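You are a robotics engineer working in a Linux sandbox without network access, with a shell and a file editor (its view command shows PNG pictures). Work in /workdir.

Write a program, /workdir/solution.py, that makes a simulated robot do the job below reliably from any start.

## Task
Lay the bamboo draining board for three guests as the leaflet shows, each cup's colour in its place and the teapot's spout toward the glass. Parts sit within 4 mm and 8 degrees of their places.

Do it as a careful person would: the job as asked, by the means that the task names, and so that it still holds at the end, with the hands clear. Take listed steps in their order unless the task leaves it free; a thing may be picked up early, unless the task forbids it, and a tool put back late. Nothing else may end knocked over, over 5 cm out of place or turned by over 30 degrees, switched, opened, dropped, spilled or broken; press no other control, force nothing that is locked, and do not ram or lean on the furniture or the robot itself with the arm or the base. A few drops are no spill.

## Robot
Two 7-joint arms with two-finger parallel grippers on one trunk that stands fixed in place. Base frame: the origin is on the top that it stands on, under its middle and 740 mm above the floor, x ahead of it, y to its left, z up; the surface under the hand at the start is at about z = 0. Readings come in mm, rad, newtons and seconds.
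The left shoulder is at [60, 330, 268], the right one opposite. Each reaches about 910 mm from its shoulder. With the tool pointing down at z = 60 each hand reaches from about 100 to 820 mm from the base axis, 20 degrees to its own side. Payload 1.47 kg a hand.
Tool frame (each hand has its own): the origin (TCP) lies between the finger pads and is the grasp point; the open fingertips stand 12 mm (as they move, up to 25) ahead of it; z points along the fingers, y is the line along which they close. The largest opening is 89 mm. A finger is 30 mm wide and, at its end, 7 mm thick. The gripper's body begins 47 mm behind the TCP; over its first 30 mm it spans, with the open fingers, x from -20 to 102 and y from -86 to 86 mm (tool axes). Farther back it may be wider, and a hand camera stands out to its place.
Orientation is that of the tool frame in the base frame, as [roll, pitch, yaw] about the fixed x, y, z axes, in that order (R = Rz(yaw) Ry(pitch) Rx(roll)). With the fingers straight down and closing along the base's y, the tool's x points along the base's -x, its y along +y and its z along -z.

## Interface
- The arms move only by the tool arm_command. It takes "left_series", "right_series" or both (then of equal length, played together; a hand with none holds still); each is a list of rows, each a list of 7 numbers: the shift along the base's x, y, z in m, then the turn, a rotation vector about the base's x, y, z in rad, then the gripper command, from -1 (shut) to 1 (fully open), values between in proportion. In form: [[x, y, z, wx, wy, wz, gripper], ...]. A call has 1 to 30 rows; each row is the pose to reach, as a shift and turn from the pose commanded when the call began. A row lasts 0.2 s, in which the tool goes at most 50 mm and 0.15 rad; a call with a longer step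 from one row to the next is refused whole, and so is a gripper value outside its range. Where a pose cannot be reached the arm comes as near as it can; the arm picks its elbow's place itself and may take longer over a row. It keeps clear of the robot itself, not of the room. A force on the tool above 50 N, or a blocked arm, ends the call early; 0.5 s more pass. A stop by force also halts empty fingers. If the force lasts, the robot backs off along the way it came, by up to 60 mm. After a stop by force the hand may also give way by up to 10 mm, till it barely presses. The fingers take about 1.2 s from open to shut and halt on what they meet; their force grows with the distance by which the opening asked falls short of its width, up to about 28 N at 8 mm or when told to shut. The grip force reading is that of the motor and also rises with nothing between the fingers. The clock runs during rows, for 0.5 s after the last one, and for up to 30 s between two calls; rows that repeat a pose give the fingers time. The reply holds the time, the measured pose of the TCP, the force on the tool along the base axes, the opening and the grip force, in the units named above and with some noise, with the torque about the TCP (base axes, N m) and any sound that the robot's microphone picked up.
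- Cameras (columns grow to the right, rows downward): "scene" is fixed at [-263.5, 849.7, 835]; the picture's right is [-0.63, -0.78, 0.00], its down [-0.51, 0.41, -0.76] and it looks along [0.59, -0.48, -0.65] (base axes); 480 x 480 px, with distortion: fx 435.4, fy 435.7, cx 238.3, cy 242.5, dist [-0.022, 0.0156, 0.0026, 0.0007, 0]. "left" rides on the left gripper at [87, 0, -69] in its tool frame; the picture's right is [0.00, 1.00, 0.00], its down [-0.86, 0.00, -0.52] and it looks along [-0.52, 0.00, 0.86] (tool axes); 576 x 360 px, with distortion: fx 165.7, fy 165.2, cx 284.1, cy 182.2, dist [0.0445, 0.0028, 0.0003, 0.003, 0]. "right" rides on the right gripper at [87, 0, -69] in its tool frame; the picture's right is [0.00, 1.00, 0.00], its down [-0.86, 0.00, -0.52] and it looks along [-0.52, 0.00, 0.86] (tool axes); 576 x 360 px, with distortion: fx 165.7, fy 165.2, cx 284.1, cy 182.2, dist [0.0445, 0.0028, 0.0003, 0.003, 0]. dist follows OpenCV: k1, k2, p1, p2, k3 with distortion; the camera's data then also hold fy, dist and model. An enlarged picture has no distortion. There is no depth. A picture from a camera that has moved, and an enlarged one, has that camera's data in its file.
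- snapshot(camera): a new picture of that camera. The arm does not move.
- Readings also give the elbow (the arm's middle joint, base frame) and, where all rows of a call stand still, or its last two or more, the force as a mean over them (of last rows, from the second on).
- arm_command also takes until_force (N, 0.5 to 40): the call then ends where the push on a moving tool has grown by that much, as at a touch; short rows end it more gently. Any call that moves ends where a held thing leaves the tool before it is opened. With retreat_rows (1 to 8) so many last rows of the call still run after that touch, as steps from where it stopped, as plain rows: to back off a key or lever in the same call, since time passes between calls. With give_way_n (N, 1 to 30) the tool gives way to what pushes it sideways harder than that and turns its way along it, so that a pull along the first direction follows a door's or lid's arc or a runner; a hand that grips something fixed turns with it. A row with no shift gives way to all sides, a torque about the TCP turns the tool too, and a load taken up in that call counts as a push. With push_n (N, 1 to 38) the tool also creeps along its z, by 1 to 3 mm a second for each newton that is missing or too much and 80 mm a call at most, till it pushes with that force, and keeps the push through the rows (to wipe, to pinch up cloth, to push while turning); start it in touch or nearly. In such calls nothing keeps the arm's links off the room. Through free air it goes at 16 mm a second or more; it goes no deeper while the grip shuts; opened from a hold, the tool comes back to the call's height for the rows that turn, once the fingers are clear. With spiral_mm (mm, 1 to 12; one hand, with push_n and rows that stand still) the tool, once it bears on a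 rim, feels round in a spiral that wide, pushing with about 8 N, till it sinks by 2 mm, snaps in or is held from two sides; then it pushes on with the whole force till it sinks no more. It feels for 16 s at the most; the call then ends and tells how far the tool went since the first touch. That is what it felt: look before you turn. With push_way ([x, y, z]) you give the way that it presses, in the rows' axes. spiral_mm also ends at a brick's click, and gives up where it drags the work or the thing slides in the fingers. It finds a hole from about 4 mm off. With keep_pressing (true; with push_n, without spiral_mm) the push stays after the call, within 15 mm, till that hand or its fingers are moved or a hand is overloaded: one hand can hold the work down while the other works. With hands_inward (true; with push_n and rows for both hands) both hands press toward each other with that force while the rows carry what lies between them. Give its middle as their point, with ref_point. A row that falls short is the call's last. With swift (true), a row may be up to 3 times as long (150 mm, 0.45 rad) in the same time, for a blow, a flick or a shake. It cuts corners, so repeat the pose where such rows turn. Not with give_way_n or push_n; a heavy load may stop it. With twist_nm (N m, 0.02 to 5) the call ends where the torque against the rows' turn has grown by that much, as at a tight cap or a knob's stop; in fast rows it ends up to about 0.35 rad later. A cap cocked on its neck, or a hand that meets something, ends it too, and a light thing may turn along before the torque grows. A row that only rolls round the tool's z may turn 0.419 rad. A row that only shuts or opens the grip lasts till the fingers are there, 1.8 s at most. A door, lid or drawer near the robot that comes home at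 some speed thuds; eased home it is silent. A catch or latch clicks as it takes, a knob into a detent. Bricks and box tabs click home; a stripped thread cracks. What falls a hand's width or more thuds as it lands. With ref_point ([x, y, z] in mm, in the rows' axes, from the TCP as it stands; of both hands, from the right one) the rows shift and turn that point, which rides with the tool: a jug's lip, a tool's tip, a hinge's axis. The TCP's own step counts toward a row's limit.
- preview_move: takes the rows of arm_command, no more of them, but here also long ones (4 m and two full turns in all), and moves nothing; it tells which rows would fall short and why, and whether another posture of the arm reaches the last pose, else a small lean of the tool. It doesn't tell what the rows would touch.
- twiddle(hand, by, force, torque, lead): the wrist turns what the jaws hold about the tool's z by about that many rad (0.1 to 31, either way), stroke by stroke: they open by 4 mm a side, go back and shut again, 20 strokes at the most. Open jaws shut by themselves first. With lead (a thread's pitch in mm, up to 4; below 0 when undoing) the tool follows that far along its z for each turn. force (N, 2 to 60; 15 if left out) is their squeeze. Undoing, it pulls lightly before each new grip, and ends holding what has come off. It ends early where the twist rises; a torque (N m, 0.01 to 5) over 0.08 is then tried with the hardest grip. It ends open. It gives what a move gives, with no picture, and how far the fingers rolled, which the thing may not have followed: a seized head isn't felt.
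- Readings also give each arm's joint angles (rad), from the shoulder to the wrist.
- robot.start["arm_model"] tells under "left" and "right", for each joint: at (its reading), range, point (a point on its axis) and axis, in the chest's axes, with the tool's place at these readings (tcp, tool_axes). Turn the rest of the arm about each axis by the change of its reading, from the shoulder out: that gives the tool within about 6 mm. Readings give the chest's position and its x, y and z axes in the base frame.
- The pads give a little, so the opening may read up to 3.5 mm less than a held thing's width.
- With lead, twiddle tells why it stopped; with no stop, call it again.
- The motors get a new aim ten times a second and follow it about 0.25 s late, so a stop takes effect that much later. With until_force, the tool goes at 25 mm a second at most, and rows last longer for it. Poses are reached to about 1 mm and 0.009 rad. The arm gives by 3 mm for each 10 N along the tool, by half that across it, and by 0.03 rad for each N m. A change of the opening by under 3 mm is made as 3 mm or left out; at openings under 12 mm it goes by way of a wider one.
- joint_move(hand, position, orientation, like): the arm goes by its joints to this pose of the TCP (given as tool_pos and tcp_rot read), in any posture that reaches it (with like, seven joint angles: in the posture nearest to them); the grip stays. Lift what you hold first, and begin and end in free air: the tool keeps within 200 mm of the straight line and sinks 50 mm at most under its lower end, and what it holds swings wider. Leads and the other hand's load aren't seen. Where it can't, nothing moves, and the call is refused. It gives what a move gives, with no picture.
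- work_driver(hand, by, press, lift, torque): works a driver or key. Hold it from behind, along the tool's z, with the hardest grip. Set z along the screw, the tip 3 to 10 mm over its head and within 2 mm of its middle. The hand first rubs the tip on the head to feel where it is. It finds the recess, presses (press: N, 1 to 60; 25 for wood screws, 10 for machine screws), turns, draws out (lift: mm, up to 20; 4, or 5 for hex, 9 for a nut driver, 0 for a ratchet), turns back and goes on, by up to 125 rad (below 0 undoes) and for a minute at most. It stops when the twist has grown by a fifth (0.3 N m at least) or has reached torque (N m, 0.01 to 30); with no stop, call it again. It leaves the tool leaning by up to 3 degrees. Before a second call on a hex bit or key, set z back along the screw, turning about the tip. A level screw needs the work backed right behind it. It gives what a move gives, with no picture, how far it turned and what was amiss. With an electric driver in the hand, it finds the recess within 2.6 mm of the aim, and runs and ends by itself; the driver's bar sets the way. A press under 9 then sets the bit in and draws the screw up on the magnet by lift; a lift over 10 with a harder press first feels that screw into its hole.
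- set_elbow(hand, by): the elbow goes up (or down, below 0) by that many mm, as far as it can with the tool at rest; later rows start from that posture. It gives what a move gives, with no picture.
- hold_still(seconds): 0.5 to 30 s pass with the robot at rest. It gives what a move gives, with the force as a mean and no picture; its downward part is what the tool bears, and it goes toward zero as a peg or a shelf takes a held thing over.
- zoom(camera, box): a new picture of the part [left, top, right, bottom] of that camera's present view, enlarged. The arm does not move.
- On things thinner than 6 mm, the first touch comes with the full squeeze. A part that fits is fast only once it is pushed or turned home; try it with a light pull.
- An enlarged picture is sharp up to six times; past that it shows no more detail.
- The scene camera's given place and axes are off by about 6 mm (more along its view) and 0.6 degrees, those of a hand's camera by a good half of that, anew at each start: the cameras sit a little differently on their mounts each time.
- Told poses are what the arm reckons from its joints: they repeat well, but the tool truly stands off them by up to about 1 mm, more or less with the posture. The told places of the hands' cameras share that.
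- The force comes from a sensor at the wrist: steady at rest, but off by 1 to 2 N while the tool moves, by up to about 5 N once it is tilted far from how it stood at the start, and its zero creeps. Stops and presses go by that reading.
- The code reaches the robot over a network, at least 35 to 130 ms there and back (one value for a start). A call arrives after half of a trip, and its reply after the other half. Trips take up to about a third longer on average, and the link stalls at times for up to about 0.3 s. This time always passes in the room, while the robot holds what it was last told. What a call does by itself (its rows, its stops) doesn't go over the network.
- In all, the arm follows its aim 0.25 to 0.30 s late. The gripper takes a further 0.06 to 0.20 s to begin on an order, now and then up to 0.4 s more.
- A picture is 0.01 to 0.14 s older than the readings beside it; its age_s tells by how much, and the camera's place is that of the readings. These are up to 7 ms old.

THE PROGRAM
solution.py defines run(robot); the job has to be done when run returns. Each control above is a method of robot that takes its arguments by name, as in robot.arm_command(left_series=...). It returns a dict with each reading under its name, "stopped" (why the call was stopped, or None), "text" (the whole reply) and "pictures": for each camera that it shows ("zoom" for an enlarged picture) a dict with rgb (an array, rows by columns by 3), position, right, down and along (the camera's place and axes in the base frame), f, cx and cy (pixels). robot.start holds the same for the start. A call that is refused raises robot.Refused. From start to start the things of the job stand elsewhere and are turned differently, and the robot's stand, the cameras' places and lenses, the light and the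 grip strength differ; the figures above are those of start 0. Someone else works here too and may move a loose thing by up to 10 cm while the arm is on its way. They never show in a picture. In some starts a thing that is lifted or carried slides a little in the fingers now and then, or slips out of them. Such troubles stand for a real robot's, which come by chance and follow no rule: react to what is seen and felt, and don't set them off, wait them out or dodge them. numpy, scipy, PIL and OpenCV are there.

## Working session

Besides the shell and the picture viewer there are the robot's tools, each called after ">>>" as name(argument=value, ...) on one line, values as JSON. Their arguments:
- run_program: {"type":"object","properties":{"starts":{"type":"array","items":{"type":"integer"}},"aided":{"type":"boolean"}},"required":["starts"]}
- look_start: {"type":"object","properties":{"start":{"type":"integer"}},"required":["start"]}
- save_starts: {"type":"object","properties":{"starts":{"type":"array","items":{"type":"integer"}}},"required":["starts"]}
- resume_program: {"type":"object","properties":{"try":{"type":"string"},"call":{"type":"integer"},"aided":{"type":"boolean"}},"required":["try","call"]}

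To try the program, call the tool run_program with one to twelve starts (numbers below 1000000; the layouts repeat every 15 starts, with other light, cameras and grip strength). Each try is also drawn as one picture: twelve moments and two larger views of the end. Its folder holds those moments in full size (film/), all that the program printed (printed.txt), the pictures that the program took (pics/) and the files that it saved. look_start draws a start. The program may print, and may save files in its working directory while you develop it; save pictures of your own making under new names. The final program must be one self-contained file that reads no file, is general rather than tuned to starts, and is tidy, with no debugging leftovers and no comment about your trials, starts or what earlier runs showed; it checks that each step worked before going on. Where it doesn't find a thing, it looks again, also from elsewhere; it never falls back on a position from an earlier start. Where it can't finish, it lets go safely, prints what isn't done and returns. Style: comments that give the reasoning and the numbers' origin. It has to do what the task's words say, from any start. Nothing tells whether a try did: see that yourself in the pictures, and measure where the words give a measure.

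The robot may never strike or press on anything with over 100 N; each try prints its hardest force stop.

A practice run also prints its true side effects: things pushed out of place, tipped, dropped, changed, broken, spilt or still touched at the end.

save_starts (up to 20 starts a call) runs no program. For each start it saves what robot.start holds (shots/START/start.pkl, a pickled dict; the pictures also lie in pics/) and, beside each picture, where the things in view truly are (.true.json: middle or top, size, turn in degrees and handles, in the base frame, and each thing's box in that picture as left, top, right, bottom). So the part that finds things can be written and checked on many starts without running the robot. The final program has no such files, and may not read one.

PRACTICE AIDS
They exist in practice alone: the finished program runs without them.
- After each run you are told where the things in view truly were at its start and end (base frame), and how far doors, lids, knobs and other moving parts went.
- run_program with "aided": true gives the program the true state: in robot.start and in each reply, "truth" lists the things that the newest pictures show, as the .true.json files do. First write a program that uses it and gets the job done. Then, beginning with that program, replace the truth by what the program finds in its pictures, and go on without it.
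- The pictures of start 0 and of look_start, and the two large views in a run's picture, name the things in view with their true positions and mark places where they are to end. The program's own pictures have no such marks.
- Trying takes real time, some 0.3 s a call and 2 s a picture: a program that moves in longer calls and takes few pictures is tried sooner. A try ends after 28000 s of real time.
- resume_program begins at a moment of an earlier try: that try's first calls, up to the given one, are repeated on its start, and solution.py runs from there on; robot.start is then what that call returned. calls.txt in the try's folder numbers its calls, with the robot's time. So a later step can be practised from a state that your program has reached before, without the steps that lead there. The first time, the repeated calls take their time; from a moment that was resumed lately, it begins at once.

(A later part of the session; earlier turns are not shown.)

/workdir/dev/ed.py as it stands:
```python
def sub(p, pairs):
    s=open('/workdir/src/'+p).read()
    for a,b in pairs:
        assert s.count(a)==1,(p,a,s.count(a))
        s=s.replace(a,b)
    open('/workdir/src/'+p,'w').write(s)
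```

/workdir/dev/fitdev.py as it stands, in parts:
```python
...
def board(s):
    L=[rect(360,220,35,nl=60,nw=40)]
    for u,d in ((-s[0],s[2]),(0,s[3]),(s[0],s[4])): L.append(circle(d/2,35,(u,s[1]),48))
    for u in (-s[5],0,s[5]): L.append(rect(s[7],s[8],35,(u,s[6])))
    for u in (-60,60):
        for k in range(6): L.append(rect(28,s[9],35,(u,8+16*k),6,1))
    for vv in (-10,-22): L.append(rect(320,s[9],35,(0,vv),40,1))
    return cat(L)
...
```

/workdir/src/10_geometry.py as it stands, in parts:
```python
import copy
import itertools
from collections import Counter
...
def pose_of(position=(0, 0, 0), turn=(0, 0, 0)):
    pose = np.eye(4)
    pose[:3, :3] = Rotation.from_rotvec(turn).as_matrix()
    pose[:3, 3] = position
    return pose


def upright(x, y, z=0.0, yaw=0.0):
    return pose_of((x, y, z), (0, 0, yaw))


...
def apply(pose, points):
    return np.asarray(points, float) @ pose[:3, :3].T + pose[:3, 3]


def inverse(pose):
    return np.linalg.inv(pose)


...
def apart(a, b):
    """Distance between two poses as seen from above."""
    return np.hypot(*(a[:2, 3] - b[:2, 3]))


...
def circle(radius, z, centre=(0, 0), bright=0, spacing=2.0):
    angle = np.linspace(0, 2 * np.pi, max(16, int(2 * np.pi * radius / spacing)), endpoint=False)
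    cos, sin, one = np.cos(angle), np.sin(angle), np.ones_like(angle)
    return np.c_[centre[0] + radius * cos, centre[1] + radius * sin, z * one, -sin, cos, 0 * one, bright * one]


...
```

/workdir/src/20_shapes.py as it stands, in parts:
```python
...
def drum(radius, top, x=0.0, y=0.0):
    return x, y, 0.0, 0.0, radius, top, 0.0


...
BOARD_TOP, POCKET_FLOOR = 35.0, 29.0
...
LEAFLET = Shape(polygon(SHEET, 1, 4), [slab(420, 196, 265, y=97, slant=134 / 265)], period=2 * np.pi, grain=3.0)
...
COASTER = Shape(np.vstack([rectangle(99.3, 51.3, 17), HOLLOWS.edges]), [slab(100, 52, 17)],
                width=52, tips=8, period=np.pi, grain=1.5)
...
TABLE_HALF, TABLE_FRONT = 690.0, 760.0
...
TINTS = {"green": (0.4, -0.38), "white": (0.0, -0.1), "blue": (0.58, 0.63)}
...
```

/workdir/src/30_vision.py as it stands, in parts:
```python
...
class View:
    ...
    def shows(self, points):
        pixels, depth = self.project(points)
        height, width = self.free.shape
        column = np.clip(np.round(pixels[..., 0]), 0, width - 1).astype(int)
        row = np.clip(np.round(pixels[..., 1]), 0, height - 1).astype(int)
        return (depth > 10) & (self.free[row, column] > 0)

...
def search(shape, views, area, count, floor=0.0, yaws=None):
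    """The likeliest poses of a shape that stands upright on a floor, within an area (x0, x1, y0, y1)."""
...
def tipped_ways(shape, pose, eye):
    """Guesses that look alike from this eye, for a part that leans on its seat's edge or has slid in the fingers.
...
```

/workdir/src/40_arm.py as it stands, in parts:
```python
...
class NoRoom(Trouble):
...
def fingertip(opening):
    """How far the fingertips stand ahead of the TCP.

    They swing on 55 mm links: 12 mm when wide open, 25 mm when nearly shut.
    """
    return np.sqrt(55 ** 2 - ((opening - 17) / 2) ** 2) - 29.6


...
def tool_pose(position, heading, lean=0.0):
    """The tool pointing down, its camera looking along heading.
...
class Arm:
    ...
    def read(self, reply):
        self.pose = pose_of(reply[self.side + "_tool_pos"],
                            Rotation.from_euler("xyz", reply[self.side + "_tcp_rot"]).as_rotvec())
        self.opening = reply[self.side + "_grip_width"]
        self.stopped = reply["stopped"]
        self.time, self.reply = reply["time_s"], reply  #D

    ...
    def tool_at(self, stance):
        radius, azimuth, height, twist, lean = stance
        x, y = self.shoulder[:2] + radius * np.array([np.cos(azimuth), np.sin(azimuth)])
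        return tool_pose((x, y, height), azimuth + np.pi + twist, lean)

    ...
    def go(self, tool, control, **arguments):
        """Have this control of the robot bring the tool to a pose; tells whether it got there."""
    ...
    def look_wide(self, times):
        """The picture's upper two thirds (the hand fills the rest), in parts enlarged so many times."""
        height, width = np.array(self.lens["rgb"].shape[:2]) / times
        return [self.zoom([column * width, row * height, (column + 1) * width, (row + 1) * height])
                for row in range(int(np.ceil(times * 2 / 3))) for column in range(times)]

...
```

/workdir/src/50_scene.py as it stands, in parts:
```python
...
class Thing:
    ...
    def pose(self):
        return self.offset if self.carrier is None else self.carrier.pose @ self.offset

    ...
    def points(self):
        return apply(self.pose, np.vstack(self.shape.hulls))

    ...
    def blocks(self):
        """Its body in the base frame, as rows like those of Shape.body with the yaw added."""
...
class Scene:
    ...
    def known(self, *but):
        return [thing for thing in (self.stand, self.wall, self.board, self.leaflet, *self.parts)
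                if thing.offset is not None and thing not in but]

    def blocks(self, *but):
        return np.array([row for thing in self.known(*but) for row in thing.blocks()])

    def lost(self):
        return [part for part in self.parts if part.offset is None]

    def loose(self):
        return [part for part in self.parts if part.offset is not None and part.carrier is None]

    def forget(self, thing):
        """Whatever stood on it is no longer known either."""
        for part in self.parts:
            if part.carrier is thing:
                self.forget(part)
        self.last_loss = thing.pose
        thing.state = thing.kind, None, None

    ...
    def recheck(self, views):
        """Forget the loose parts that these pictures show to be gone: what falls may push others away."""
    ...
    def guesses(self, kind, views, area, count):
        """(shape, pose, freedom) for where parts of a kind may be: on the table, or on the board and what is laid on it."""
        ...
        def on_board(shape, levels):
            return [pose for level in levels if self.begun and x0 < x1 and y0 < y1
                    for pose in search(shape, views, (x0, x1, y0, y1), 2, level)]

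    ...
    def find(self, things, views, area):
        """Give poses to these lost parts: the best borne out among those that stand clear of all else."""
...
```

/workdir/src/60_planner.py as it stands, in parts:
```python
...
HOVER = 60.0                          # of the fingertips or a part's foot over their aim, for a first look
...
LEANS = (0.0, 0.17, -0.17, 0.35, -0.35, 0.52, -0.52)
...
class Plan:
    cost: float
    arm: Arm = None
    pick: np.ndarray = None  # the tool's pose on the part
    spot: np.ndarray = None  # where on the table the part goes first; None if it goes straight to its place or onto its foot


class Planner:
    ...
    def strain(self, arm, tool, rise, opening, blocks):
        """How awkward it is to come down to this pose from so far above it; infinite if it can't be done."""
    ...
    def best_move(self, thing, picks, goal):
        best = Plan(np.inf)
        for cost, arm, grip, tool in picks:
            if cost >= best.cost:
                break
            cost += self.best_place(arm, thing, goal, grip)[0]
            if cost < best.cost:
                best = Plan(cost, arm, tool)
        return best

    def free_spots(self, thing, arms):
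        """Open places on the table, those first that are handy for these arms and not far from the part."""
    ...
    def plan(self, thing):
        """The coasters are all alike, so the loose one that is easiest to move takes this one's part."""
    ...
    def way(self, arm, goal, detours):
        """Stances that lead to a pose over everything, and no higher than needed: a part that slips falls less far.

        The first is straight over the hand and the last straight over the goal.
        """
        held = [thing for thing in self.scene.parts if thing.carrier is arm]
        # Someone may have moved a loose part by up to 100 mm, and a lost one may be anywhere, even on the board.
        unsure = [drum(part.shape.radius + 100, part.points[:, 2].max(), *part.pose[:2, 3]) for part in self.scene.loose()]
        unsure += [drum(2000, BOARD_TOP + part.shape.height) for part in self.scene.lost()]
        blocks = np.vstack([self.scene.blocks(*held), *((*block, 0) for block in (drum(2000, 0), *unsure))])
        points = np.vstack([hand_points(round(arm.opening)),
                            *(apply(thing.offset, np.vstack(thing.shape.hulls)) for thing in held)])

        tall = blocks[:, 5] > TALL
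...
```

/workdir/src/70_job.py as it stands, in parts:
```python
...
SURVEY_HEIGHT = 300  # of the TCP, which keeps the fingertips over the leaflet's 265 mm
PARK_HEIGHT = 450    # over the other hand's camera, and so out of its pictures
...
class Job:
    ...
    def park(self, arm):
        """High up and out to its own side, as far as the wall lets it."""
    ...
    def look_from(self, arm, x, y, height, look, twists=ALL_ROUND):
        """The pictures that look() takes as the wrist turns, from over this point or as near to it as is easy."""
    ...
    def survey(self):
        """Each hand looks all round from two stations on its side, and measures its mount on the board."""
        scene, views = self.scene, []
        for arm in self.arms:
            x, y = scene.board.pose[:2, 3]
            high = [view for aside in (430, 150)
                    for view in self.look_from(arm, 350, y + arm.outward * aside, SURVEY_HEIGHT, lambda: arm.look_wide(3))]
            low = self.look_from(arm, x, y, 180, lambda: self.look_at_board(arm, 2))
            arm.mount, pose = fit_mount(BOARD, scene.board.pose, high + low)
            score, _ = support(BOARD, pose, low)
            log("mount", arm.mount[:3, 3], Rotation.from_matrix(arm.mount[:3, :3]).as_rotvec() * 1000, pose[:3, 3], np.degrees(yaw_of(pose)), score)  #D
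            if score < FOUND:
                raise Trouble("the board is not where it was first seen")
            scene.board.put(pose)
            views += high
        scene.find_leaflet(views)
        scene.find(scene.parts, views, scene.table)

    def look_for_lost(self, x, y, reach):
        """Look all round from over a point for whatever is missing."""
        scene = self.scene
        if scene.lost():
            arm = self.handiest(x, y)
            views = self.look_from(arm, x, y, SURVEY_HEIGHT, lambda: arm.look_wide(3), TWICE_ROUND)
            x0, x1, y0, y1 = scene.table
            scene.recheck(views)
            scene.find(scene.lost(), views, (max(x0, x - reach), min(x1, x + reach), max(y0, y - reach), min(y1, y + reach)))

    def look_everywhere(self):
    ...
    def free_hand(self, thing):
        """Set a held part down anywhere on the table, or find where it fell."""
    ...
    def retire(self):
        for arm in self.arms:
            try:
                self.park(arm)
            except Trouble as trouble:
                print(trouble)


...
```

```bash
cd /workdir; tail -n +271 src/70_job.py; cat dev/hooks.py; cat dev/fin.py
```

```text
            if apart(tool, plan.pick) > 10 or self.planner.strain(arm, tool, 0, opening, self.scene.blocks(thing)) == np.inf:
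                raise Trouble(f"things have moved round the {thing.name}")
            self.lower(arm, raised(tool, rise))
        self.sight(arm, thing, UPRIGHT if on_table else ASKEW)
        arm.grip(shape.width - (FULL_SQUEEZE if thing.kind is COASTER else SQUEEZE))
        log("  gripped", arm.opening, "offset", (inverse(arm.pose) @ thing.pose)[:3, 3])  #D
        if arm.is_empty or arm.opening > shape.width + 2.5:
            arm.grip(opening)
            raise Trouble(f"the fingers did not close on the {thing.name} as they should")
        thing.put(thing.pose, arm)
        self.scene.begun = True
        self.check_hold(thing)
        arm.slide(raised(arm.aim, 20), 7)
        self.check_hold(thing)
        if thing.pose[2, 3] < planned[2, 3] + 10:
            # Half of the lift went into sliding, so the pads have lost its widest place: better to grip afresh.
            arm.slide(raised(arm.aim, -20), 2, until_force=TOUCH)
            self.let_go(thing, planned, False)
            raise Trouble(f"the {thing.name} has slid in the fingers")

    def check_hold(self, thing):
        """Measure how a part sits in the fingers, where it may have slid."""
        arm = thing.carrier
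        if arm.is_empty:
            raise Trouble(f"the {thing.name} has slipped")
        # In the slanted grip the rim is seen edge-on, which tells nothing sure.
        if abs(thing.offset[2, 2]) > 0.8:
            pose, score, _ = self.scene.measure(thing, arm.look_at(thing.surround), 12, ASKEW)
            log("  hold", arm.opening, (inverse(arm.pose) @ pose)[:3, 3])  #D
            if score > THERE:
                thing.put(pose, arm)

    def goal_seen(self, thing, spot, reach):
        """Where the held part is to go, by a fresh look."""
        if spot is not None:
            return spot
        arm, base = thing.carrier, thing.base
        self.check_board_round(arm, thing.goal, reach)
        if base is not self.scene.board:
            pose, score, seen = self.scene.measure(base, arm.look_at(base.points), 3, FLAT)
            if seen > 0.5 and score < GONE:
                self.scene.forget(base)
                raise Trouble(f"the {base.name} is not where it was")
            if seen > 0.5 and score > 0.65:
                base.put(pose, base.carrier)
        return thing.goal

    def carry(self, thing, spot, sink):
        """Bring the held part over its goal, and once more if the goal has moved or the part has swivelled meanwhile."""
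        arm, goal = thing.carrier, thing.goal if spot is None else spot
        for _ in range(4):
            strain, tool = self.planner.best_place(arm, thing, goal, inverse(thing.offset))
            if strain == np.inf:
                break
            try:
                self.approach(arm, tool, sink + HOVER)
            except OutOfReach:
                continue
            finally:
                self.check_hold(thing)
            planned, goal = goal, self.goal_seen(thing, spot, 150)
            self.check_neighbours(arm, goal, thing)
            if apart(planned, goal) < 10 and tilt_of(thing.pose) < 0.2:
                return goal
        raise NoRoom(f"the {arm.side} hand has no room to set the {thing.name} down")

    def place(self, thing, spot):
        """Set the held part into its seat, or down on this spot of the table."""
        arm, sink = thing.carrier, thing.sink if spot is None else 0
        goal = self.carry(thing, spot, sink)

        def aim(rise):
            return raised(thing.shape.turned_like(goal, thing.pose) @ inverse(thing.offset), rise)

        self.lower(arm, aim(sink + 5))
        for attempt in range(4):
            self.check_hold(thing)
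            goal = self.goal_seen(thing, spot, 110)
            arm.slide(aim(sink + 2))
            log("  over", (inverse(goal) @ thing.pose)[:3, 3], "tool err", (arm.pose - arm.aim)[:3, 3])  #D
            arm.slide(aim(-8), 2, until_force=TOUCH - 1)
            log("  down", (inverse(goal) @ thing.pose)[:3, 3], bool(arm.stopped))  #D
            if attempt > 0 and thing.pose[2, 3] - goal[2, 3] > 3:
                # Twice on the seat's edge: the aim is off by more than the play, so feel round for the seat.
                arm.grip(thing.shape.width - FULL_SQUEEZE)
                arm.slide(arm.aim, push_n=6, spiral_mm=4, push_way=[0, 0, -1])
                log("  spiral", (inverse(goal) @ thing.pose)[:3, 3], arm.reply["text"][:500])  #D
                self.check_hold(thing)
            if thing.pose[2, 3] - goal[2, 3] < 3 or attempt == 3:
                break
            arm.slide(raised(arm.aim, 5))
        self.let_go(thing, goal, spot is None)

    def let_go(self, thing, goal, on_base):
        arm, shape = thing.carrier, thing.shape
        pose = shape.turned_like(thing.pose, goal)
        arm.grip(shape.width + OPEN_TO_LEAVE)
        thing.put(pose if on_base else upright(*pose[:2, 3], goal[2, 3], yaw_of(pose)), thing.base if on_base else None)
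        # Slowly, in case the part clings to a pad.
        arm.slide(raised(arm.aim, shape.height - shape.tips + 15), 12)
        if on_base:
            self.check_board_round(arm, goal, 110)
            self.sight(arm, thing, ASKEW)
        log("  left", (inverse(thing.goal if on_base else goal) @ thing.pose)[:3, 3], "home", thing.is_home)  #D

    def let_down(self, thing, spots):
        """With the hand leaning as it is, lower a part that may hang anyhow till the table bears it."""
        arm = thing.carrier
        for spot in spots:
            radius, azimuth, *_ = arm.stance_of(tool_pose(spot[:3, 3], 0))
            try:
                self.travel(arm, arm.tool_at((radius, azimuth, 150, *arm.stance_of(arm.aim)[3:])))
                break
            except OutOfReach:
                continue
        # Twice a touch is enough to swivel it level again.
        arm.slide(raised(arm.aim, -arm.aim[2, 3]), 5, until_force=2 * TOUCH)

    def free_hand(self, thing):
        """Set a held part down anywhere on the table, or find where it fell."""
        arm = thing.carrier
        spots = self.planner.free_spots(thing, [arm])
        for spot in spots if not arm.is_empty else []:
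            try:
                return self.place(thing, spot)
            except NoRoom:
                continue
            except Trouble as trouble:
                log("TROUBLE (free_hand)", trouble)  #D
                break
        if not arm.is_empty:
            self.let_down(thing, spots)
        # Even a part that has slipped may have landed between the fingertips.
        arm.grip(thing.shape.width + OPEN_TO_LEAVE)
        self.look_again_for(thing)

    def look_again_for(self, thing):
        """Find a part that has got away, and see what it has done to the laid ones."""
        x, y = thing.pose[:2, 3]
        self.scene.forget(thing)
        self.look_for_lost(x, y, 300)
        if any(part.carrier is not None for part in self.scene.parts):
            self.inspect()

    def move(self, thing, plan):
        log(thing.name, "plan", plan.cost, plan.arm.side, plan.arm.stance_of(plan.pick), None if plan.spot is None else plan.spot[:2, 3])  #D
        try:
            self.pick(thing, plan)
            if thing.has_fallen and plan.spot is None:
                thing.stand_up()
                self.free_hand(thing)
                if thing.has_fallen and thing.kind in LYING:
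                    # Let go on its rim, a bowl rolls on to its side or its foot.
                    self.look_again_for(thing)
            else:
                self.place(thing, plan.spot)
        except Trouble as trouble:
            log("TROUBLE (move)", trouble)  #D
            if thing.carrier is plan.arm:
                self.free_hand(thing)
            raise

    def take_stock(self):
        """When a step keeps failing, something is not where it is thought to be: look at everything afresh."""
        for arm in self.arms:
            self.park(arm)
        self.inspect()
        for part in self.scene.loose():
            self.scene.forget(part)
        self.look_for_lost(*self.scene.board.pose[:2, 3], 450)
        self.look_everywhere()

    def drag(self, thing):
        """Pull a part clear with the fingertips on its top: rubber holds on it better than it does on wood."""
        arm, tool, shift = self.planner.plan_drag(thing)
        log(thing.name, "drag", arm.side, arm.stance_of(tool), shift[:2, 3], "tilt", np.degrees(tilt_of(thing.pose)))  #D
        self.use(arm)
        arm.grip(0)
        self.approach(arm, tool, HOVER)
        planned = thing.pose
        self.sight(arm, thing, ASKEW)
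        if apart(planned, thing.pose) > 5:
            raise Trouble(f"the {thing.name} has moved")
        arm.slide(raised(tool, -5), 5, until_force=TOUCH - 1)
        log("  touched", (arm.pose - tool)[:3, 3], bool(arm.stopped))  #D
        arm.slide(shift @ arm.aim, 3, push_n=TOUCH - 1, push_way=[0, 0, -1])
        log("  dragged", (arm.pose - tool)[:3, 3], arm.stopped)  #D
        arm.slide(raised(arm.pose, HOVER))
        self.look_again_for(thing)

    def set_aside(self, thing):
        """Bring a part out into the open, after whatever hems it in."""
        others = self.planner.in_the_way(thing)
        if others is None:
            return self.drag(thing)
        for part in (*others, thing):
            self.move(part, self.planner.plan_aside(part))

    def advance(self, thing):
        """Do the one thing that brings this part nearer to its place."""
        # Parts that are up on the board or on another, but not in their places; the uppermost first.
        strays = [part for part in reversed(self.scene.parts)
                  if part is not thing and part.offset is not None and part.pose[2, 3] > 10 and not part.is_home]
        if thing.offset is None:
            self.look_everywhere()
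        elif strays:
            self.set_aside(strays[0])
        else:
            try:
                plan = self.planner.plan(thing)
            except NoRoom:
                self.set_aside(thing)
            else:
                self.move(thing, plan)

    def lay_parts(self):
        """Work on the first part that is not in its place; after any trouble, go on from what is then seen."""
        tries = dict.fromkeys(self.scene.parts, 0)
        while waiting := [part for part in self.scene.parts if not part.is_home]:
            thing = waiting[0]
            tries[thing] += 5 if thing.offset is None else 1
            if tries[thing] > TRIES:
                raise Trouble(f"giving up on the {thing.name}")
            try:
                if tries[thing] % 5 == 0:
                    self.take_stock()
                else:
                    self.advance(thing)
            except Trouble as trouble:
                print(trouble)
                log("TROUBLE", trouble)  #D

    def work(self):
        self.find_board()
        self.survey()
        self.look_everywhere()
        for _ in range(3):
            self.lay_parts()
            self.inspect()
            if all(part.is_home for part in self.scene.parts):
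                break

    def retire(self):
        for arm in self.arms:
            try:
                self.park(arm)
            except Trouble as trouble:
                print(trouble)


def run(robot):
    job = Job(robot)
    try:
        job.work()
    except Trouble as trouble:
        print(trouble)
    if job.scene.table is not None:
        job.retire()
    undone = [part.name for part in job.scene.parts if not part.is_home]
    print("Not done: " + ", ".join(undone) if undone else "The board is laid.")

import pickle as _pk, time as _tm, os as _os
_LOG = open('log.txt', 'w')
_S = dict(n=0, truth=None, t=0.0)
def log(*a):
    print(f"{_S['t']:6.1f}", *[np.round(x, 2).tolist() if isinstance(x, np.ndarray) else (round(float(x), 2) if isinstance(x, (float, np.floating)) else x) for x in a], file=_LOG); _LOG.flush()
def _pack(views):
    return [dict(jpg=cv2.imencode('.jpg', v.rgb, [cv2.IMWRITE_JPEG_QUALITY, 97, cv2.IMWRITE_JPEG_SAMPLING_FACTOR, cv2.IMWRITE_JPEG_SAMPLING_FACTOR_444])[1], tool=v.tool, told=v.told, camera=v.camera, f=v.f, centre=v.centre, free=np.packbits(v.free)) for v in views]
_DUMP = open('dump.pkl', 'wb')
def dump(kind, views, **extra):
    _S['n'] += 1
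    _pk.dump(dict(kind=kind, n=_S['n'], t=_S['t'], views=_pack(views), truth=_S['truth'], **extra), _DUMP); _DUMP.flush()
    return _S['n']
def true_error(thing, pose):
    if not _S['truth']: return ''
    c = apply(pose, (0, 0, thing.shape.height / 2)); key = thing.name.split()[-1]
    T = [t for t in _S['truth'] if key in t['name']]
    if not T: return ''
    t = min(T, key=lambda t: np.linalg.norm(c - t['centre']))
    return 'err %s ttilt %s' % (np.round(c - t['centre'], 1).tolist(), t.get('tilt'))
class _Spy:
    def __init__(self, robot): self._r = robot
    def __getattr__(self, name):
        f = getattr(self._r, name)
        if name in ('start', 'Refused'): return f
        def call(**k):
            try: r = f(**k)
            except self._r.Refused as e:
                log('REFUSED', name, str(e)[:300], {a: np.round(b, 2).tolist() for a, b in k.items() if a in ('position', 'orientation')}); raise
            _S['t'] = r.get('time_s', _S['t'])
            if r.get('truth'): _S['truth'] = r['truth']['things'] if isinstance(r['truth'], dict) else r['truth']
            if name != 'zoom' and name != 'preview_move':
                if r.get('stopped') and 'as much as was asked' not in r['stopped']: log('STOPPED', name, r['stopped'][:300])
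                for l in r['text'].splitlines():
                    if 'sound' in l.lower() or 'heard' in l.lower(): log('SOUND', l[:200])
            if name == 'preview_move' and 'every row is in reach' not in r['text']: log('PREVIEW', r['text'][:400])
            return r
        return call
_run = run
def run(robot):
    t0 = _tm.time()
    try: _run(_Spy(robot))
    finally: log('real', _tm.time() - t0, 'cpu', _tm.process_time())
# check reported true end poses: paste the tool's output in a file
import re,sys,numpy as np
txt=open(sys.argv[1]).read()
NOM={'black leaf jar':(-118,48,66),'stone pot rest':(0,48,38),'glass sharing cup':(118,48,62),'small clay teapot':(0,48,67),'steel leaf sieve':(118,48,92),'small clay lid':(0,48,100)}
for k,c in enumerate(('green','white','blue')):
    NOM[c+' aroma cup']=(113*(k-1)-26,-66,66); NOM[c+' tasting cup']=(113*(k-1)+26,-66,57)
for l in txt.splitlines():
    if 'at the end' not in l: continue
    T=[(m[1].strip(),np.array(eval(m[2])),float(m[3])) for m in re.finditer(r'[:;] ([a-z ]+) middle (\[.*?\]), turned (\S+) deg',l)]
    b=[t for t in T if 'board' in t[0]][0]; a=np.radians(b[2]); R=np.array([[np.cos(a),np.sin(a)],[-np.sin(a),np.cos(a)]]); out=[]
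    for n,p,y in T:
        q=R@(p[:2]-b[1][:2])
        if n in NOM: out.append((np.hypot(*(q-NOM[n][:2])),n,p[2]-NOM[n][2],(y-b[2]+180)%360-180 if 'teapot' in n else 0))
        elif 'coaster' in n: out.append((min(np.hypot(*(q-(x,-66))) for x in (-113,0,113)),n,p[2]-38,(y-b[2]+90)%180-90))
    w=max(out); print(l[:12],len(out),'worst %.1f %s'%w[:2],'dz',max(abs(o[2]) for o in out),'turn',max(abs(o[3]) for o in out))
```

```bash
cd /workdir; cp -r src bak/src_030; grep -n '.\{121,\}' src/*.py | grep -v '#D$' | cut -c1-220; python3 -m pyflakes --version 2>/dev/null; python3 -m pycodestyle --version 2>/dev/null
```

```text
src/20_shapes.py:36:        return max(np.hypot(abs(x) + length, abs(y) + width) + rounding for x, y, length, width, rounding, *_ in self.body)
src/20_shapes.py:80:        outline = np.vstack([np.c_[lines[:, :3] + sign * side, lines[:, 3:6], np.zeros(len(lines))] for sign in (-1, 1)])
src/20_shapes.py:159:                        + [circle(radius, BOARD_TOP, (x, 48), -1) for x, radius in ((-118, 25.2), (0, 30.2), (118, 22.2))]
src/20_shapes.py:169:            skirt=np.vstack([circle(18, 61, bright=1, spacing=0.5), circle(20.1, 61, spacing=1.0), circle(22.4, 0, spacing=1.0)]))
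src/20_shapes.py:217:         + [(f"{guest} cups' coaster", COASTER, "board", (113 * (k - 1), -66, POCKET_FLOOR), 6) for k, guest in enumerate(TINTS)]
src/30_vision.py:258:    """A fit to a part on its side easily takes one end for the other, or a shoulder for an end: try the neighbouring poses."""
src/30_vision.py:259:    steps = [upright(*step) for step in ((0, 0, 0, np.pi), (10, 0), (-10, 0), (0, 5), (0, -5), (0, 0, 0, 0.3), (0, 0, 0, -0.3))]
src/30_vision.py:261:    best, tries = (pose, 0.0), [pose @ upright(0, 0, 0, turn) for turn in np.arange(0, shape.period + 0.1, np.pi / 4)[:8]]
src/30_vision.py:288:    return [hinge @ pose_of(turn=(0, angle, 0)) @ inverse(hinge) @ pose for hinge in hinges for angle in np.arange(-1.5, 1.6, 0.15)]
src/50_scene.py:56:        """The pose that a grip goes by: a round part can be taken with upright pads however it leans, a coaster can't."""
src/50_scene.py:64:        """Seats leave 1.2 to 2.5 mm of play and are 5 mm deep or more, so a part on a seat's edge stands high or askew."""
src/50_scene.py:102:    """The least distance from these points to the blocks, which are solid down to the table: 100 mm at most, 0 or less inside."""
src/50_scene.py:177:                guesses += [tipped for pose in (guess, *guesses[:1]) for tipped in tipped_ways(shape, pose, views[0].eye)]
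src/50_scene.py:199:        """(shape, pose, freedom) for where parts of a kind may be: on the table, or on the board and what is laid on it."""
src/50_scene.py:212:        seats = [part.goal[2, 3] + up for part in self.parts if part.kind is kind and part.base.is_home for up in (0, 6)]
src/50_scene.py:214:        yield from ((kind, pose, ASKEW) for pose in on_board(kind, {6 * round(level / 6) - 1 for level in (29, 35, 41, 47, *seats)}))
src/50_scene.py:242:            # The edges of known parts are accounted for, and could pass for this kind's; but it may stand on some of them.
src/50_scene.py:243:            bases = [base for part in self.parts if part.kind is kind and part.base.is_home for base in (part.base, part.base.base)]
src/50_scene.py:244:            hulls = [apply(other.pose, hull) for other in self.known(*bases) if other in self.parts for hull in other.shape.hulls]
src/50_scene.py:252:                    candidates.append((score * np.sqrt(len((shape if kind is COASTER else kind).edges)), kind, shape, pose))
src/50_scene.py:283:        guesses = search(LEAFLET, views, (x + 110, TABLE_FRONT, y - 300, y + 300), 3, yaws=-np.pi / 2 + np.arange(-0.5, 0.5, 0.02))
src/60_planner.py:47:    spot: np.ndarray = None  # where on the table the part goes first; None if it goes straight to its place or onto its foot
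src/60_planner.py:57:        tall = [row for thing in (self.scene.wall, self.scene.leaflet) if thing.offset is not None for row in thing.blocks()]
src/60_planner.py:211:        strain, arm, tool = min(((6 * abs(lean) + sum(self.strain(arm, pose, HOVER, 0, blocks) for pose in (tool, end @ tool)), arm, tool)
src/60_planner.py:226:        unsure = [drum(part.shape.radius + 100, part.points[:, 2].max(), *part.pose[:2, 3]) for part in self.scene.loose()]
src/70_job.py:9:FULL_SQUEEZE = 9.0  # for pressing on a part, and for the coasters: they can't fall over, but swivel when held off their middle
src/70_job.py:57:            goal = arm.tool_at((330, min(0.9 * arm.outward, np.arcsin(np.clip(sideways / 330, -0.3, 1))), PARK_HEIGHT, 0, 0))
src/70_job.py:123:                    for view in self.look_from(arm, 350, y + arm.outward * aside, SURVEY_HEIGHT, lambda: arm.look_wide(3))]
src/70_job.py:143:            scene.find(scene.lost(), views, (max(x0, x - reach), min(x1, x + reach), max(y0, y - reach), min(y1, y + reach)))
src/70_job.py:271:            if apart(tool, plan.pick) > 10 or self.planner.strain(arm, tool, 0, opening, self.scene.blocks(thing)) == np.inf:
src/70_job.py:319:        """Bring the held part over its goal, and once more if the goal has moved or the part has swivelled meanwhile."""
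```

```bash
cd /workdir; cat > /tmp/tidy.py <<'EOF'
import sys; sys.path.insert(0,'dev')
from ed import sub
sub('10_geometry.py', [('import copy\n', '''"""Lay a bamboo tea draining board for three guests, as its leaflet shows.

The parts stand anywhere on the table, and each goes into a seat that leaves
1 to 2.5 mm of play.  The program works in three stages:

1. Survey.  The hand cameras look all round from above.  The board, the leaflet
   and the parts are found by fitting their outlines to the pictures' edges, the
   cups are told apart by colour, and each camera's mount is measured on the board.
2. Laying.  In the leaflet's order, each part is measured again as the hand comes
   down on it, then in the fingers, and then against a fresh look at its seat, so
   that the camera's errors drop out.  It is lowered to a touch, and looked at
   once it is let go.  A part that one grip can't take all the way is set down on
   the table in between, for another grip or the other hand.
3. Inspection.  Everything on the board is measured from all round.

Whatever goes amiss (a part is moved, slides, falls or lands on its seat's edge)
only changes what is known of the scene; the next step is chosen from that.
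"""

import copy
''')])
sub('20_shapes.py', [
('''        return max(np.hypot(abs(x) + length, abs(y) + width) + rounding for x, y, length, width, rounding, *_ in self.body)
''','''        return max(np.hypot(abs(x) + length, abs(y) + width) + rounding
                   for x, y, length, width, rounding, *_ in self.body)
'''),
('''        outline = np.vstack([np.c_[lines[:, :3] + sign * side, lines[:, 3:6], np.zeros(len(lines))] for sign in (-1, 1)])
''','''        outline = np.vstack([np.c_[lines[:, :3] + sign * side, lines[:, 3:6], np.zeros(len(lines))]
                             for sign in (-1, 1)])
'''),
('''                        + [circle(radius, BOARD_TOP, (x, 48), -1) for x, radius in ((-118, 25.2), (0, 30.2), (118, 22.2))]
''','''                        + [circle(radius, BOARD_TOP, (x, 48), -1)
                           for x, radius in ((-118, 25.2), (0, 30.2), (118, 22.2))]
'''),
('''            skirt=np.vstack([circle(18, 61, bright=1, spacing=0.5), circle(20.1, 61, spacing=1.0), circle(22.4, 0, spacing=1.0)]))
''','''            skirt=np.vstack([circle(18, 61, bright=1, spacing=0.5), circle(20.1, 61, spacing=1.0),
                             circle(22.4, 0, spacing=1.0)]))
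'''),
('''(113 * (k - 1), -66, POCKET_FLOOR), 6) for k, guest in enumerate(TINTS)]
''','''(113 * (k - 1), -66, POCKET_FLOOR), 6)
            for k, guest in enumerate(TINTS)]
'''),
])
sub('30_vision.py', [
('''    """A fit to a part on its side easily takes one end for the other, or a shoulder for an end: try the neighbouring poses."""
    steps = [upright(*step) for step in ((0, 0, 0, np.pi), (10, 0), (-10, 0), (0, 5), (0, -5), (0, 0, 0, 0.3), (0, 0, 0, -0.3))]
''','''    """Try the neighbouring poses: a fit to a part on its side easily takes one end, or a shoulder, for the other."""
    steps = [upright(*step)
             for step in ((0, 0, 0, np.pi), (10, 0), (-10, 0), (0, 5), (0, -5), (0, 0, 0, 0.3), (0, 0, 0, -0.3))]
'''),
('''    best, tries = (pose, 0.0), [pose @ upright(0, 0, 0, turn) for turn in np.arange(0, shape.period + 0.1, np.pi / 4)[:8]]
''','''    tries = [pose @ upright(0, 0, 0, turn) for turn in np.arange(0, shape.period + 0.1, np.pi / 4)[:8]]
    best = pose, 0.0
'''),
('''@ inverse(hinge) @ pose for hinge in hinges for angle in np.arange(-1.5, 1.6, 0.15)]
''','''@ inverse(hinge) @ pose
            for hinge in hinges for angle in np.arange(-1.5, 1.6, 0.15)]
'''),
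])
sub('50_scene.py', [
('''"""The pose that a grip goes by: a round part can be taken with upright pads however it leans, a coaster can't."""''',
 '''"""The pose that a grip goes by: upright pads can take a round part however it leans, but not a coaster."""'''),
('''"""Seats leave 1.2 to 2.5 mm of play and are 5 mm deep or more, so a part on a seat's edge stands high or askew."""''',
 '''"""Seats have 1.2 to 2.5 mm of play and are 5 mm deep or more, so a part on their edge is high or askew."""'''),
('''    """The least distance from these points to the blocks, which are solid down to the table: 100 mm at most, 0 or less inside."""
''','''    """The least distance from these points to the blocks: 100 mm at most, 0 or less inside.

    The blocks are solid down to the table.
    """
'''),
('''                guesses += [tipped for pose in (guess, *guesses[:1]) for tipped in tipped_ways(shape, pose, views[0].eye)]
''','''                guesses += [way for pose in (guess, *guesses[:1]) for way in tipped_ways(shape, pose, views[0].eye)]
'''),
('''"""(shape, pose, freedom) for where parts of a kind may be: on the table, or on the board and what is laid on it."""''',
 '''"""(shape, pose, freedom) for where parts of a kind may be: on the table, the board or what is laid on it."""'''),
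('''        seats = [part.goal[2, 3] + up for part in self.parts if part.kind is kind and part.base.is_home for up in (0, 6)]
''','''        seats = [part.goal[2, 3] + up for part in self.seated(kind) for up in (0, 6)]
        levels = {6 * round(level / 6) - 1 for level in (29, 35, 41, 47, *seats)}
'''),
('''on_board(kind, {6 * round(level / 6) - 1 for level in (29, 35, 41, 47, *seats)}))''','''on_board(kind, levels))'''),
('''            # The edges of known parts are accounted for, and could pass for this kind's; but it may stand on some of them.
            bases = [base for part in self.parts if part.kind is kind and part.base.is_home for base in (part.base, part.base.base)]
            hulls = [apply(other.pose, hull) for other in self.known(*bases) if other in self.parts for hull in other.shape.hulls]
''','''            # The edges of known parts could pass for this kind's, so they are left out; but it may stand on some.
            bases = [base for part in self.seated(kind) for base in (part.base, part.base.base)]
            hulls = [apply(other.pose, hull)
                     for other in self.known(*bases) if other in self.parts for hull in other.shape.hulls]
'''),
('''                    candidates.append((score * np.sqrt(len((shape if kind is COASTER else kind).edges)), kind, shape, pose))
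''','''                    rank = score * np.sqrt(len((shape if kind is COASTER else kind).edges))
                    candidates.append((rank, kind, shape, pose))
'''),
('''        guesses = search(LEAFLET, views, (x + 110, TABLE_FRONT, y - 300, y + 300), 3, yaws=-np.pi / 2 + np.arange(-0.5, 0.5, 0.02))
''','''        guesses = search(LEAFLET, views, (x + 110, TABLE_FRONT, y - 300, y + 300), 3,
                         yaws=-np.pi / 2 + np.arange(-0.5, 0.5, 0.02))
'''),
('''    def forget(self, thing):
''','''    def held(self):
        return [part for part in self.parts if isinstance(part.carrier, Arm)]

    def with_seat(self, kind):
        """The parts of a kind whose seats are ready for them."""
        return [part for part in self.parts if part.kind is kind and part.base.is_home]

    def forget(self, thing):
'''),
])
s=open('src/50_scene.py').read().replace('self.seated(kind)','self.with_seat(kind)'); open('src/50_scene.py','w').write(s)
sub('60_planner.py', [
('''    pick: np.ndarray = None  # the tool's pose on the part
    spot: np.ndarray = None  # where on the table the part goes first; None if it goes straight to its place or onto its foot
''','''    pick: np.ndarray = None  # the tool's pose on the part
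    spot: np.ndarray = None  # where on the table the part goes first; None: straight to its place, or onto its foot
'''),
('''        tall = [row for thing in (self.scene.wall, self.scene.leaflet) if thing.offset is not None for row in thing.blocks()]
''','''        tall = [row for thing in (self.scene.wall, self.scene.leaflet)
                if thing.offset is not None for row in thing.blocks()]
'''),
('''        strain, arm, tool = min(((6 * abs(lean) + sum(self.strain(arm, pose, HOVER, 0, blocks) for pose in (tool, end @ tool)), arm, tool)
                                 for arm, heading, lean in itertools.product(self.arms, headings, LEANS)
                                 for tool in [tool_pose(top, heading, lean) @ pose_of((0, 0, -fingertip(0)))]),
                                key=lambda option: option[0])
        if strain == np.inf:
            raise NoRoom(f"no hand has room to move the {thing.name}")
        return arm, tool, shift
''','''        best = Plan(np.inf)
        for arm, heading, lean in itertools.product(self.arms, headings, LEANS):
            tool = tool_pose(top, heading, lean) @ pose_of((0, 0, -fingertip(0)))
            cost = 6 * abs(lean) + sum(self.strain(arm, pose, HOVER, 0, blocks) for pose in (tool, end @ tool))
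            if cost < best.cost:
                best = Plan(cost, arm, tool)
        if best.arm is None:
            raise NoRoom(f"no hand has room to move the {thing.name}")
        return best.arm, best.pick, shift
'''),
('''        unsure = [drum(part.shape.radius + 100, part.points[:, 2].max(), *part.pose[:2, 3]) for part in self.scene.loose()]
''','''        unsure = [drum(part.shape.radius + 100, part.points[:, 2].max(), *part.pose[:2, 3])
                  for part in self.scene.loose()]
'''),
])
sub('70_job.py', [
('''FULL_SQUEEZE = 9.0  # for pressing on a part, and for the coasters: they can't fall over, but swivel when held off their middle
''','''FULL_SQUEEZE = 9.0  # for pressing on a part, and for the coasters, which swivel when held off their middle
'''),
('''            goal = arm.tool_at((330, min(0.9 * arm.outward, np.arcsin(np.clip(sideways / 330, -0.3, 1))), PARK_HEIGHT, 0, 0))
''','''            azimuth = min(0.9 * arm.outward, np.arcsin(np.clip(sideways / 330, -0.3, 1)))
            goal = arm.tool_at((330, azimuth, PARK_HEIGHT, 0, 0))
'''),
('''            high = [view for aside in (430, 150)
                    for view in self.look_from(arm, 350, y + arm.outward * aside, SURVEY_HEIGHT, lambda: arm.look_wide(3))]
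''','''            high = [view for station in (y + 430 * arm.outward, y + 150 * arm.outward)
                    for view in self.look_from(arm, 350, station, SURVEY_HEIGHT, lambda: arm.look_wide(3))]
'''),
('''            scene.recheck(views)
            scene.find(scene.lost(), views, (max(x0, x - reach), min(x1, x + reach), max(y0, y - reach), min(y1, y + reach)))
''','''            area = max(x0, x - reach), min(x1, x + reach), max(y0, y - reach), min(y1, y + reach)
            scene.recheck(views)
            scene.find(scene.lost(), views, area)
'''),
('''            if apart(tool, plan.pick) > 10 or self.planner.strain(arm, tool, 0, opening, self.scene.blocks(thing)) == np.inf:
''','''            strain = self.planner.strain(arm, tool, 0, opening, self.scene.blocks(thing))
            if apart(tool, plan.pick) > 10 or strain == np.inf:
'''),
('''        """Bring the held part over its goal, and once more if the goal has moved or the part has swivelled meanwhile."""
''','''        """Bring the held part over its goal, and again if the goal has moved or the part has swivelled meanwhile."""
'''),
])
EOF
python3 /tmp/tidy.py; grep -n '.\{121,\}' src/*.py | grep -v '#D$' | cut -c1-220; sed -n '/def free_hand/,/def look_again_for/p' src/70_job.py
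```

```text
    def free_hand(self, thing):
        """Set a held part down anywhere on the table, or find where it fell."""
        arm = thing.carrier
        spots = self.planner.free_spots(thing, [arm])
        for spot in spots if not arm.is_empty else []:
            try:
                return self.place(thing, spot)
            except NoRoom:
                continue
            except Trouble as trouble:
                log("TROUBLE (free_hand)", trouble)  #D
                break
        if not arm.is_empty:
            self.let_down(thing, spots)
        # Even a part that has slipped may have landed between the fingertips.
        arm.grip(thing.shape.width + OPEN_TO_LEAVE)
        self.look_again_for(thing)

    def look_again_for(self, thing):
```

```bash
cd /workdir; cat > /tmp/tidy2.py <<'EOF'
import sys; sys.path.insert(0,'dev')
from ed import sub
sub('50_scene.py', [('''    def held(self):
        return [part for part in self.parts if isinstance(part.carrier, Arm)]
''','''    def held_by(self, *arms):
        return [part for part in self.parts if part.carrier in arms]
''')])
sub('60_planner.py', [('''held = [thing for thing in self.scene.parts if thing.carrier is arm]''','''held = self.scene.held_by(arm)''')])
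sub('70_job.py', [('''            try:
                if tries[thing] % 5 == 0:
''','''            try:
                for part in self.scene.held_by(*self.arms):
                    self.free_hand(part)
                if tries[thing] % 5 == 0:
'''),
('''    def retire(self):
        for arm in self.arms:
            try:
                self.park(arm)
''','''    def retire(self):
        """Leave nothing in the fingers, and take the hands away."""
        for arm in self.arms:
            try:
                for part in self.scene.held_by(arm):
                    self.free_hand(part)
                self.park(arm)
''')])
EOF
python3 /tmp/tidy2.py; grep -hE "TROUBLE the .* (slipped|slid)" runs/*/log.txt | sed 's/^ *[0-9.]* //' | sort | uniq -c | sort -rn; ./build.sh final; wc solution.py; grep -n "log(\|dump(\|#D" solution.py; cat > /tmp/unused.py <<'EOF'
import ast,re,collections
s=open('solution.py').read(); t=ast.parse(s)
names=set()
for n in ast.walk(t):
    if isinstance(n,(ast.FunctionDef,ast.ClassDef)): names.add(n.name)
    if isinstance(n,ast.Name) and isinstance(n.ctx,ast.Store): names.add(n.id)
    if isinstance(n,ast.Attribute) and isinstance(n.ctx,ast.Store): names.add(n.attr)
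    if isinstance(n,ast.alias): names.add(n.asname or n.name)
use=collections.Counter()
for n in ast.walk(t):
    if isinstance(n,ast.Name) and isinstance(n.ctx,ast.Load): use[n.id]+=1
    if isinstance(n,ast.Attribute) and isinstance(n.ctx,ast.Load): use[n.attr]+=1
print([n for n in names if not use[n]])
import builtins
# unused locals per function
for f in ast.walk(t):
    if isinstance(f,ast.FunctionDef):
        st={n.id for n in ast.walk(f) if isinstance(n,ast.Name) and isinstance(n.ctx,ast.Store)}|{a.arg for a in f.args.args}
        ld={n.id for n in ast.walk(f) if isinstance(n,ast.Name) and isinstance(n.ctx,ast.Load)}
        if st-ld-{'_','self'}: print(f.name,st-ld-{'_','self'})
allargs={a.arg for f in ast.walk(t) if isinstance(f,(ast.FunctionDef,ast.Lambda)) for a in f.args.args+([f.args.vararg] if f.args.vararg else [])+([f.args.kwarg] if f.args.kwarg else [])}
print('undefined',{n.id for n in ast.walk(t) if isinstance(n,ast.Name) and isinstance(n.ctx,ast.Load)}-names-allargs-set(dir(builtins))-{h.name for h in ast.walk(t) if isinstance(h,ast.ExceptHandler)})
EOF
cp /tmp/unused.py dev/unused.py; python3 dev/unused.py
```

```text
     10 TROUBLE the blue cups' coaster has slipped
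      8 TROUBLE the sieve has slipped
      7 TROUBLE the teapot has slipped
      5 TROUBLE the green cups' coaster has slipped
      5 TROUBLE the green aroma cup has slipped
      3 TROUBLE the white tasting cup has slipped
      3 TROUBLE the glass has slipped
      2 TROUBLE the white cups' coaster has slipped
      2 TROUBLE the pot rest has slipped
      2 TROUBLE the lid has slipped
      2 TROUBLE the glass has slid in the fingers
      1 TROUBLE the leaf jar has slipped
      1 TROUBLE the green tasting cup has slipped
 1976 12788 99445 solution.py
331:# The guests' colours from the left, as log(green / red) and log(blue / green) inside a cup.
647:    return np.median(np.diff(np.log(colours + 10.0)), axis=0) if len(colours) else np.array(TINTS["white"])
['_', '__post_init__', '__init__', 'run']
undefined set()
```

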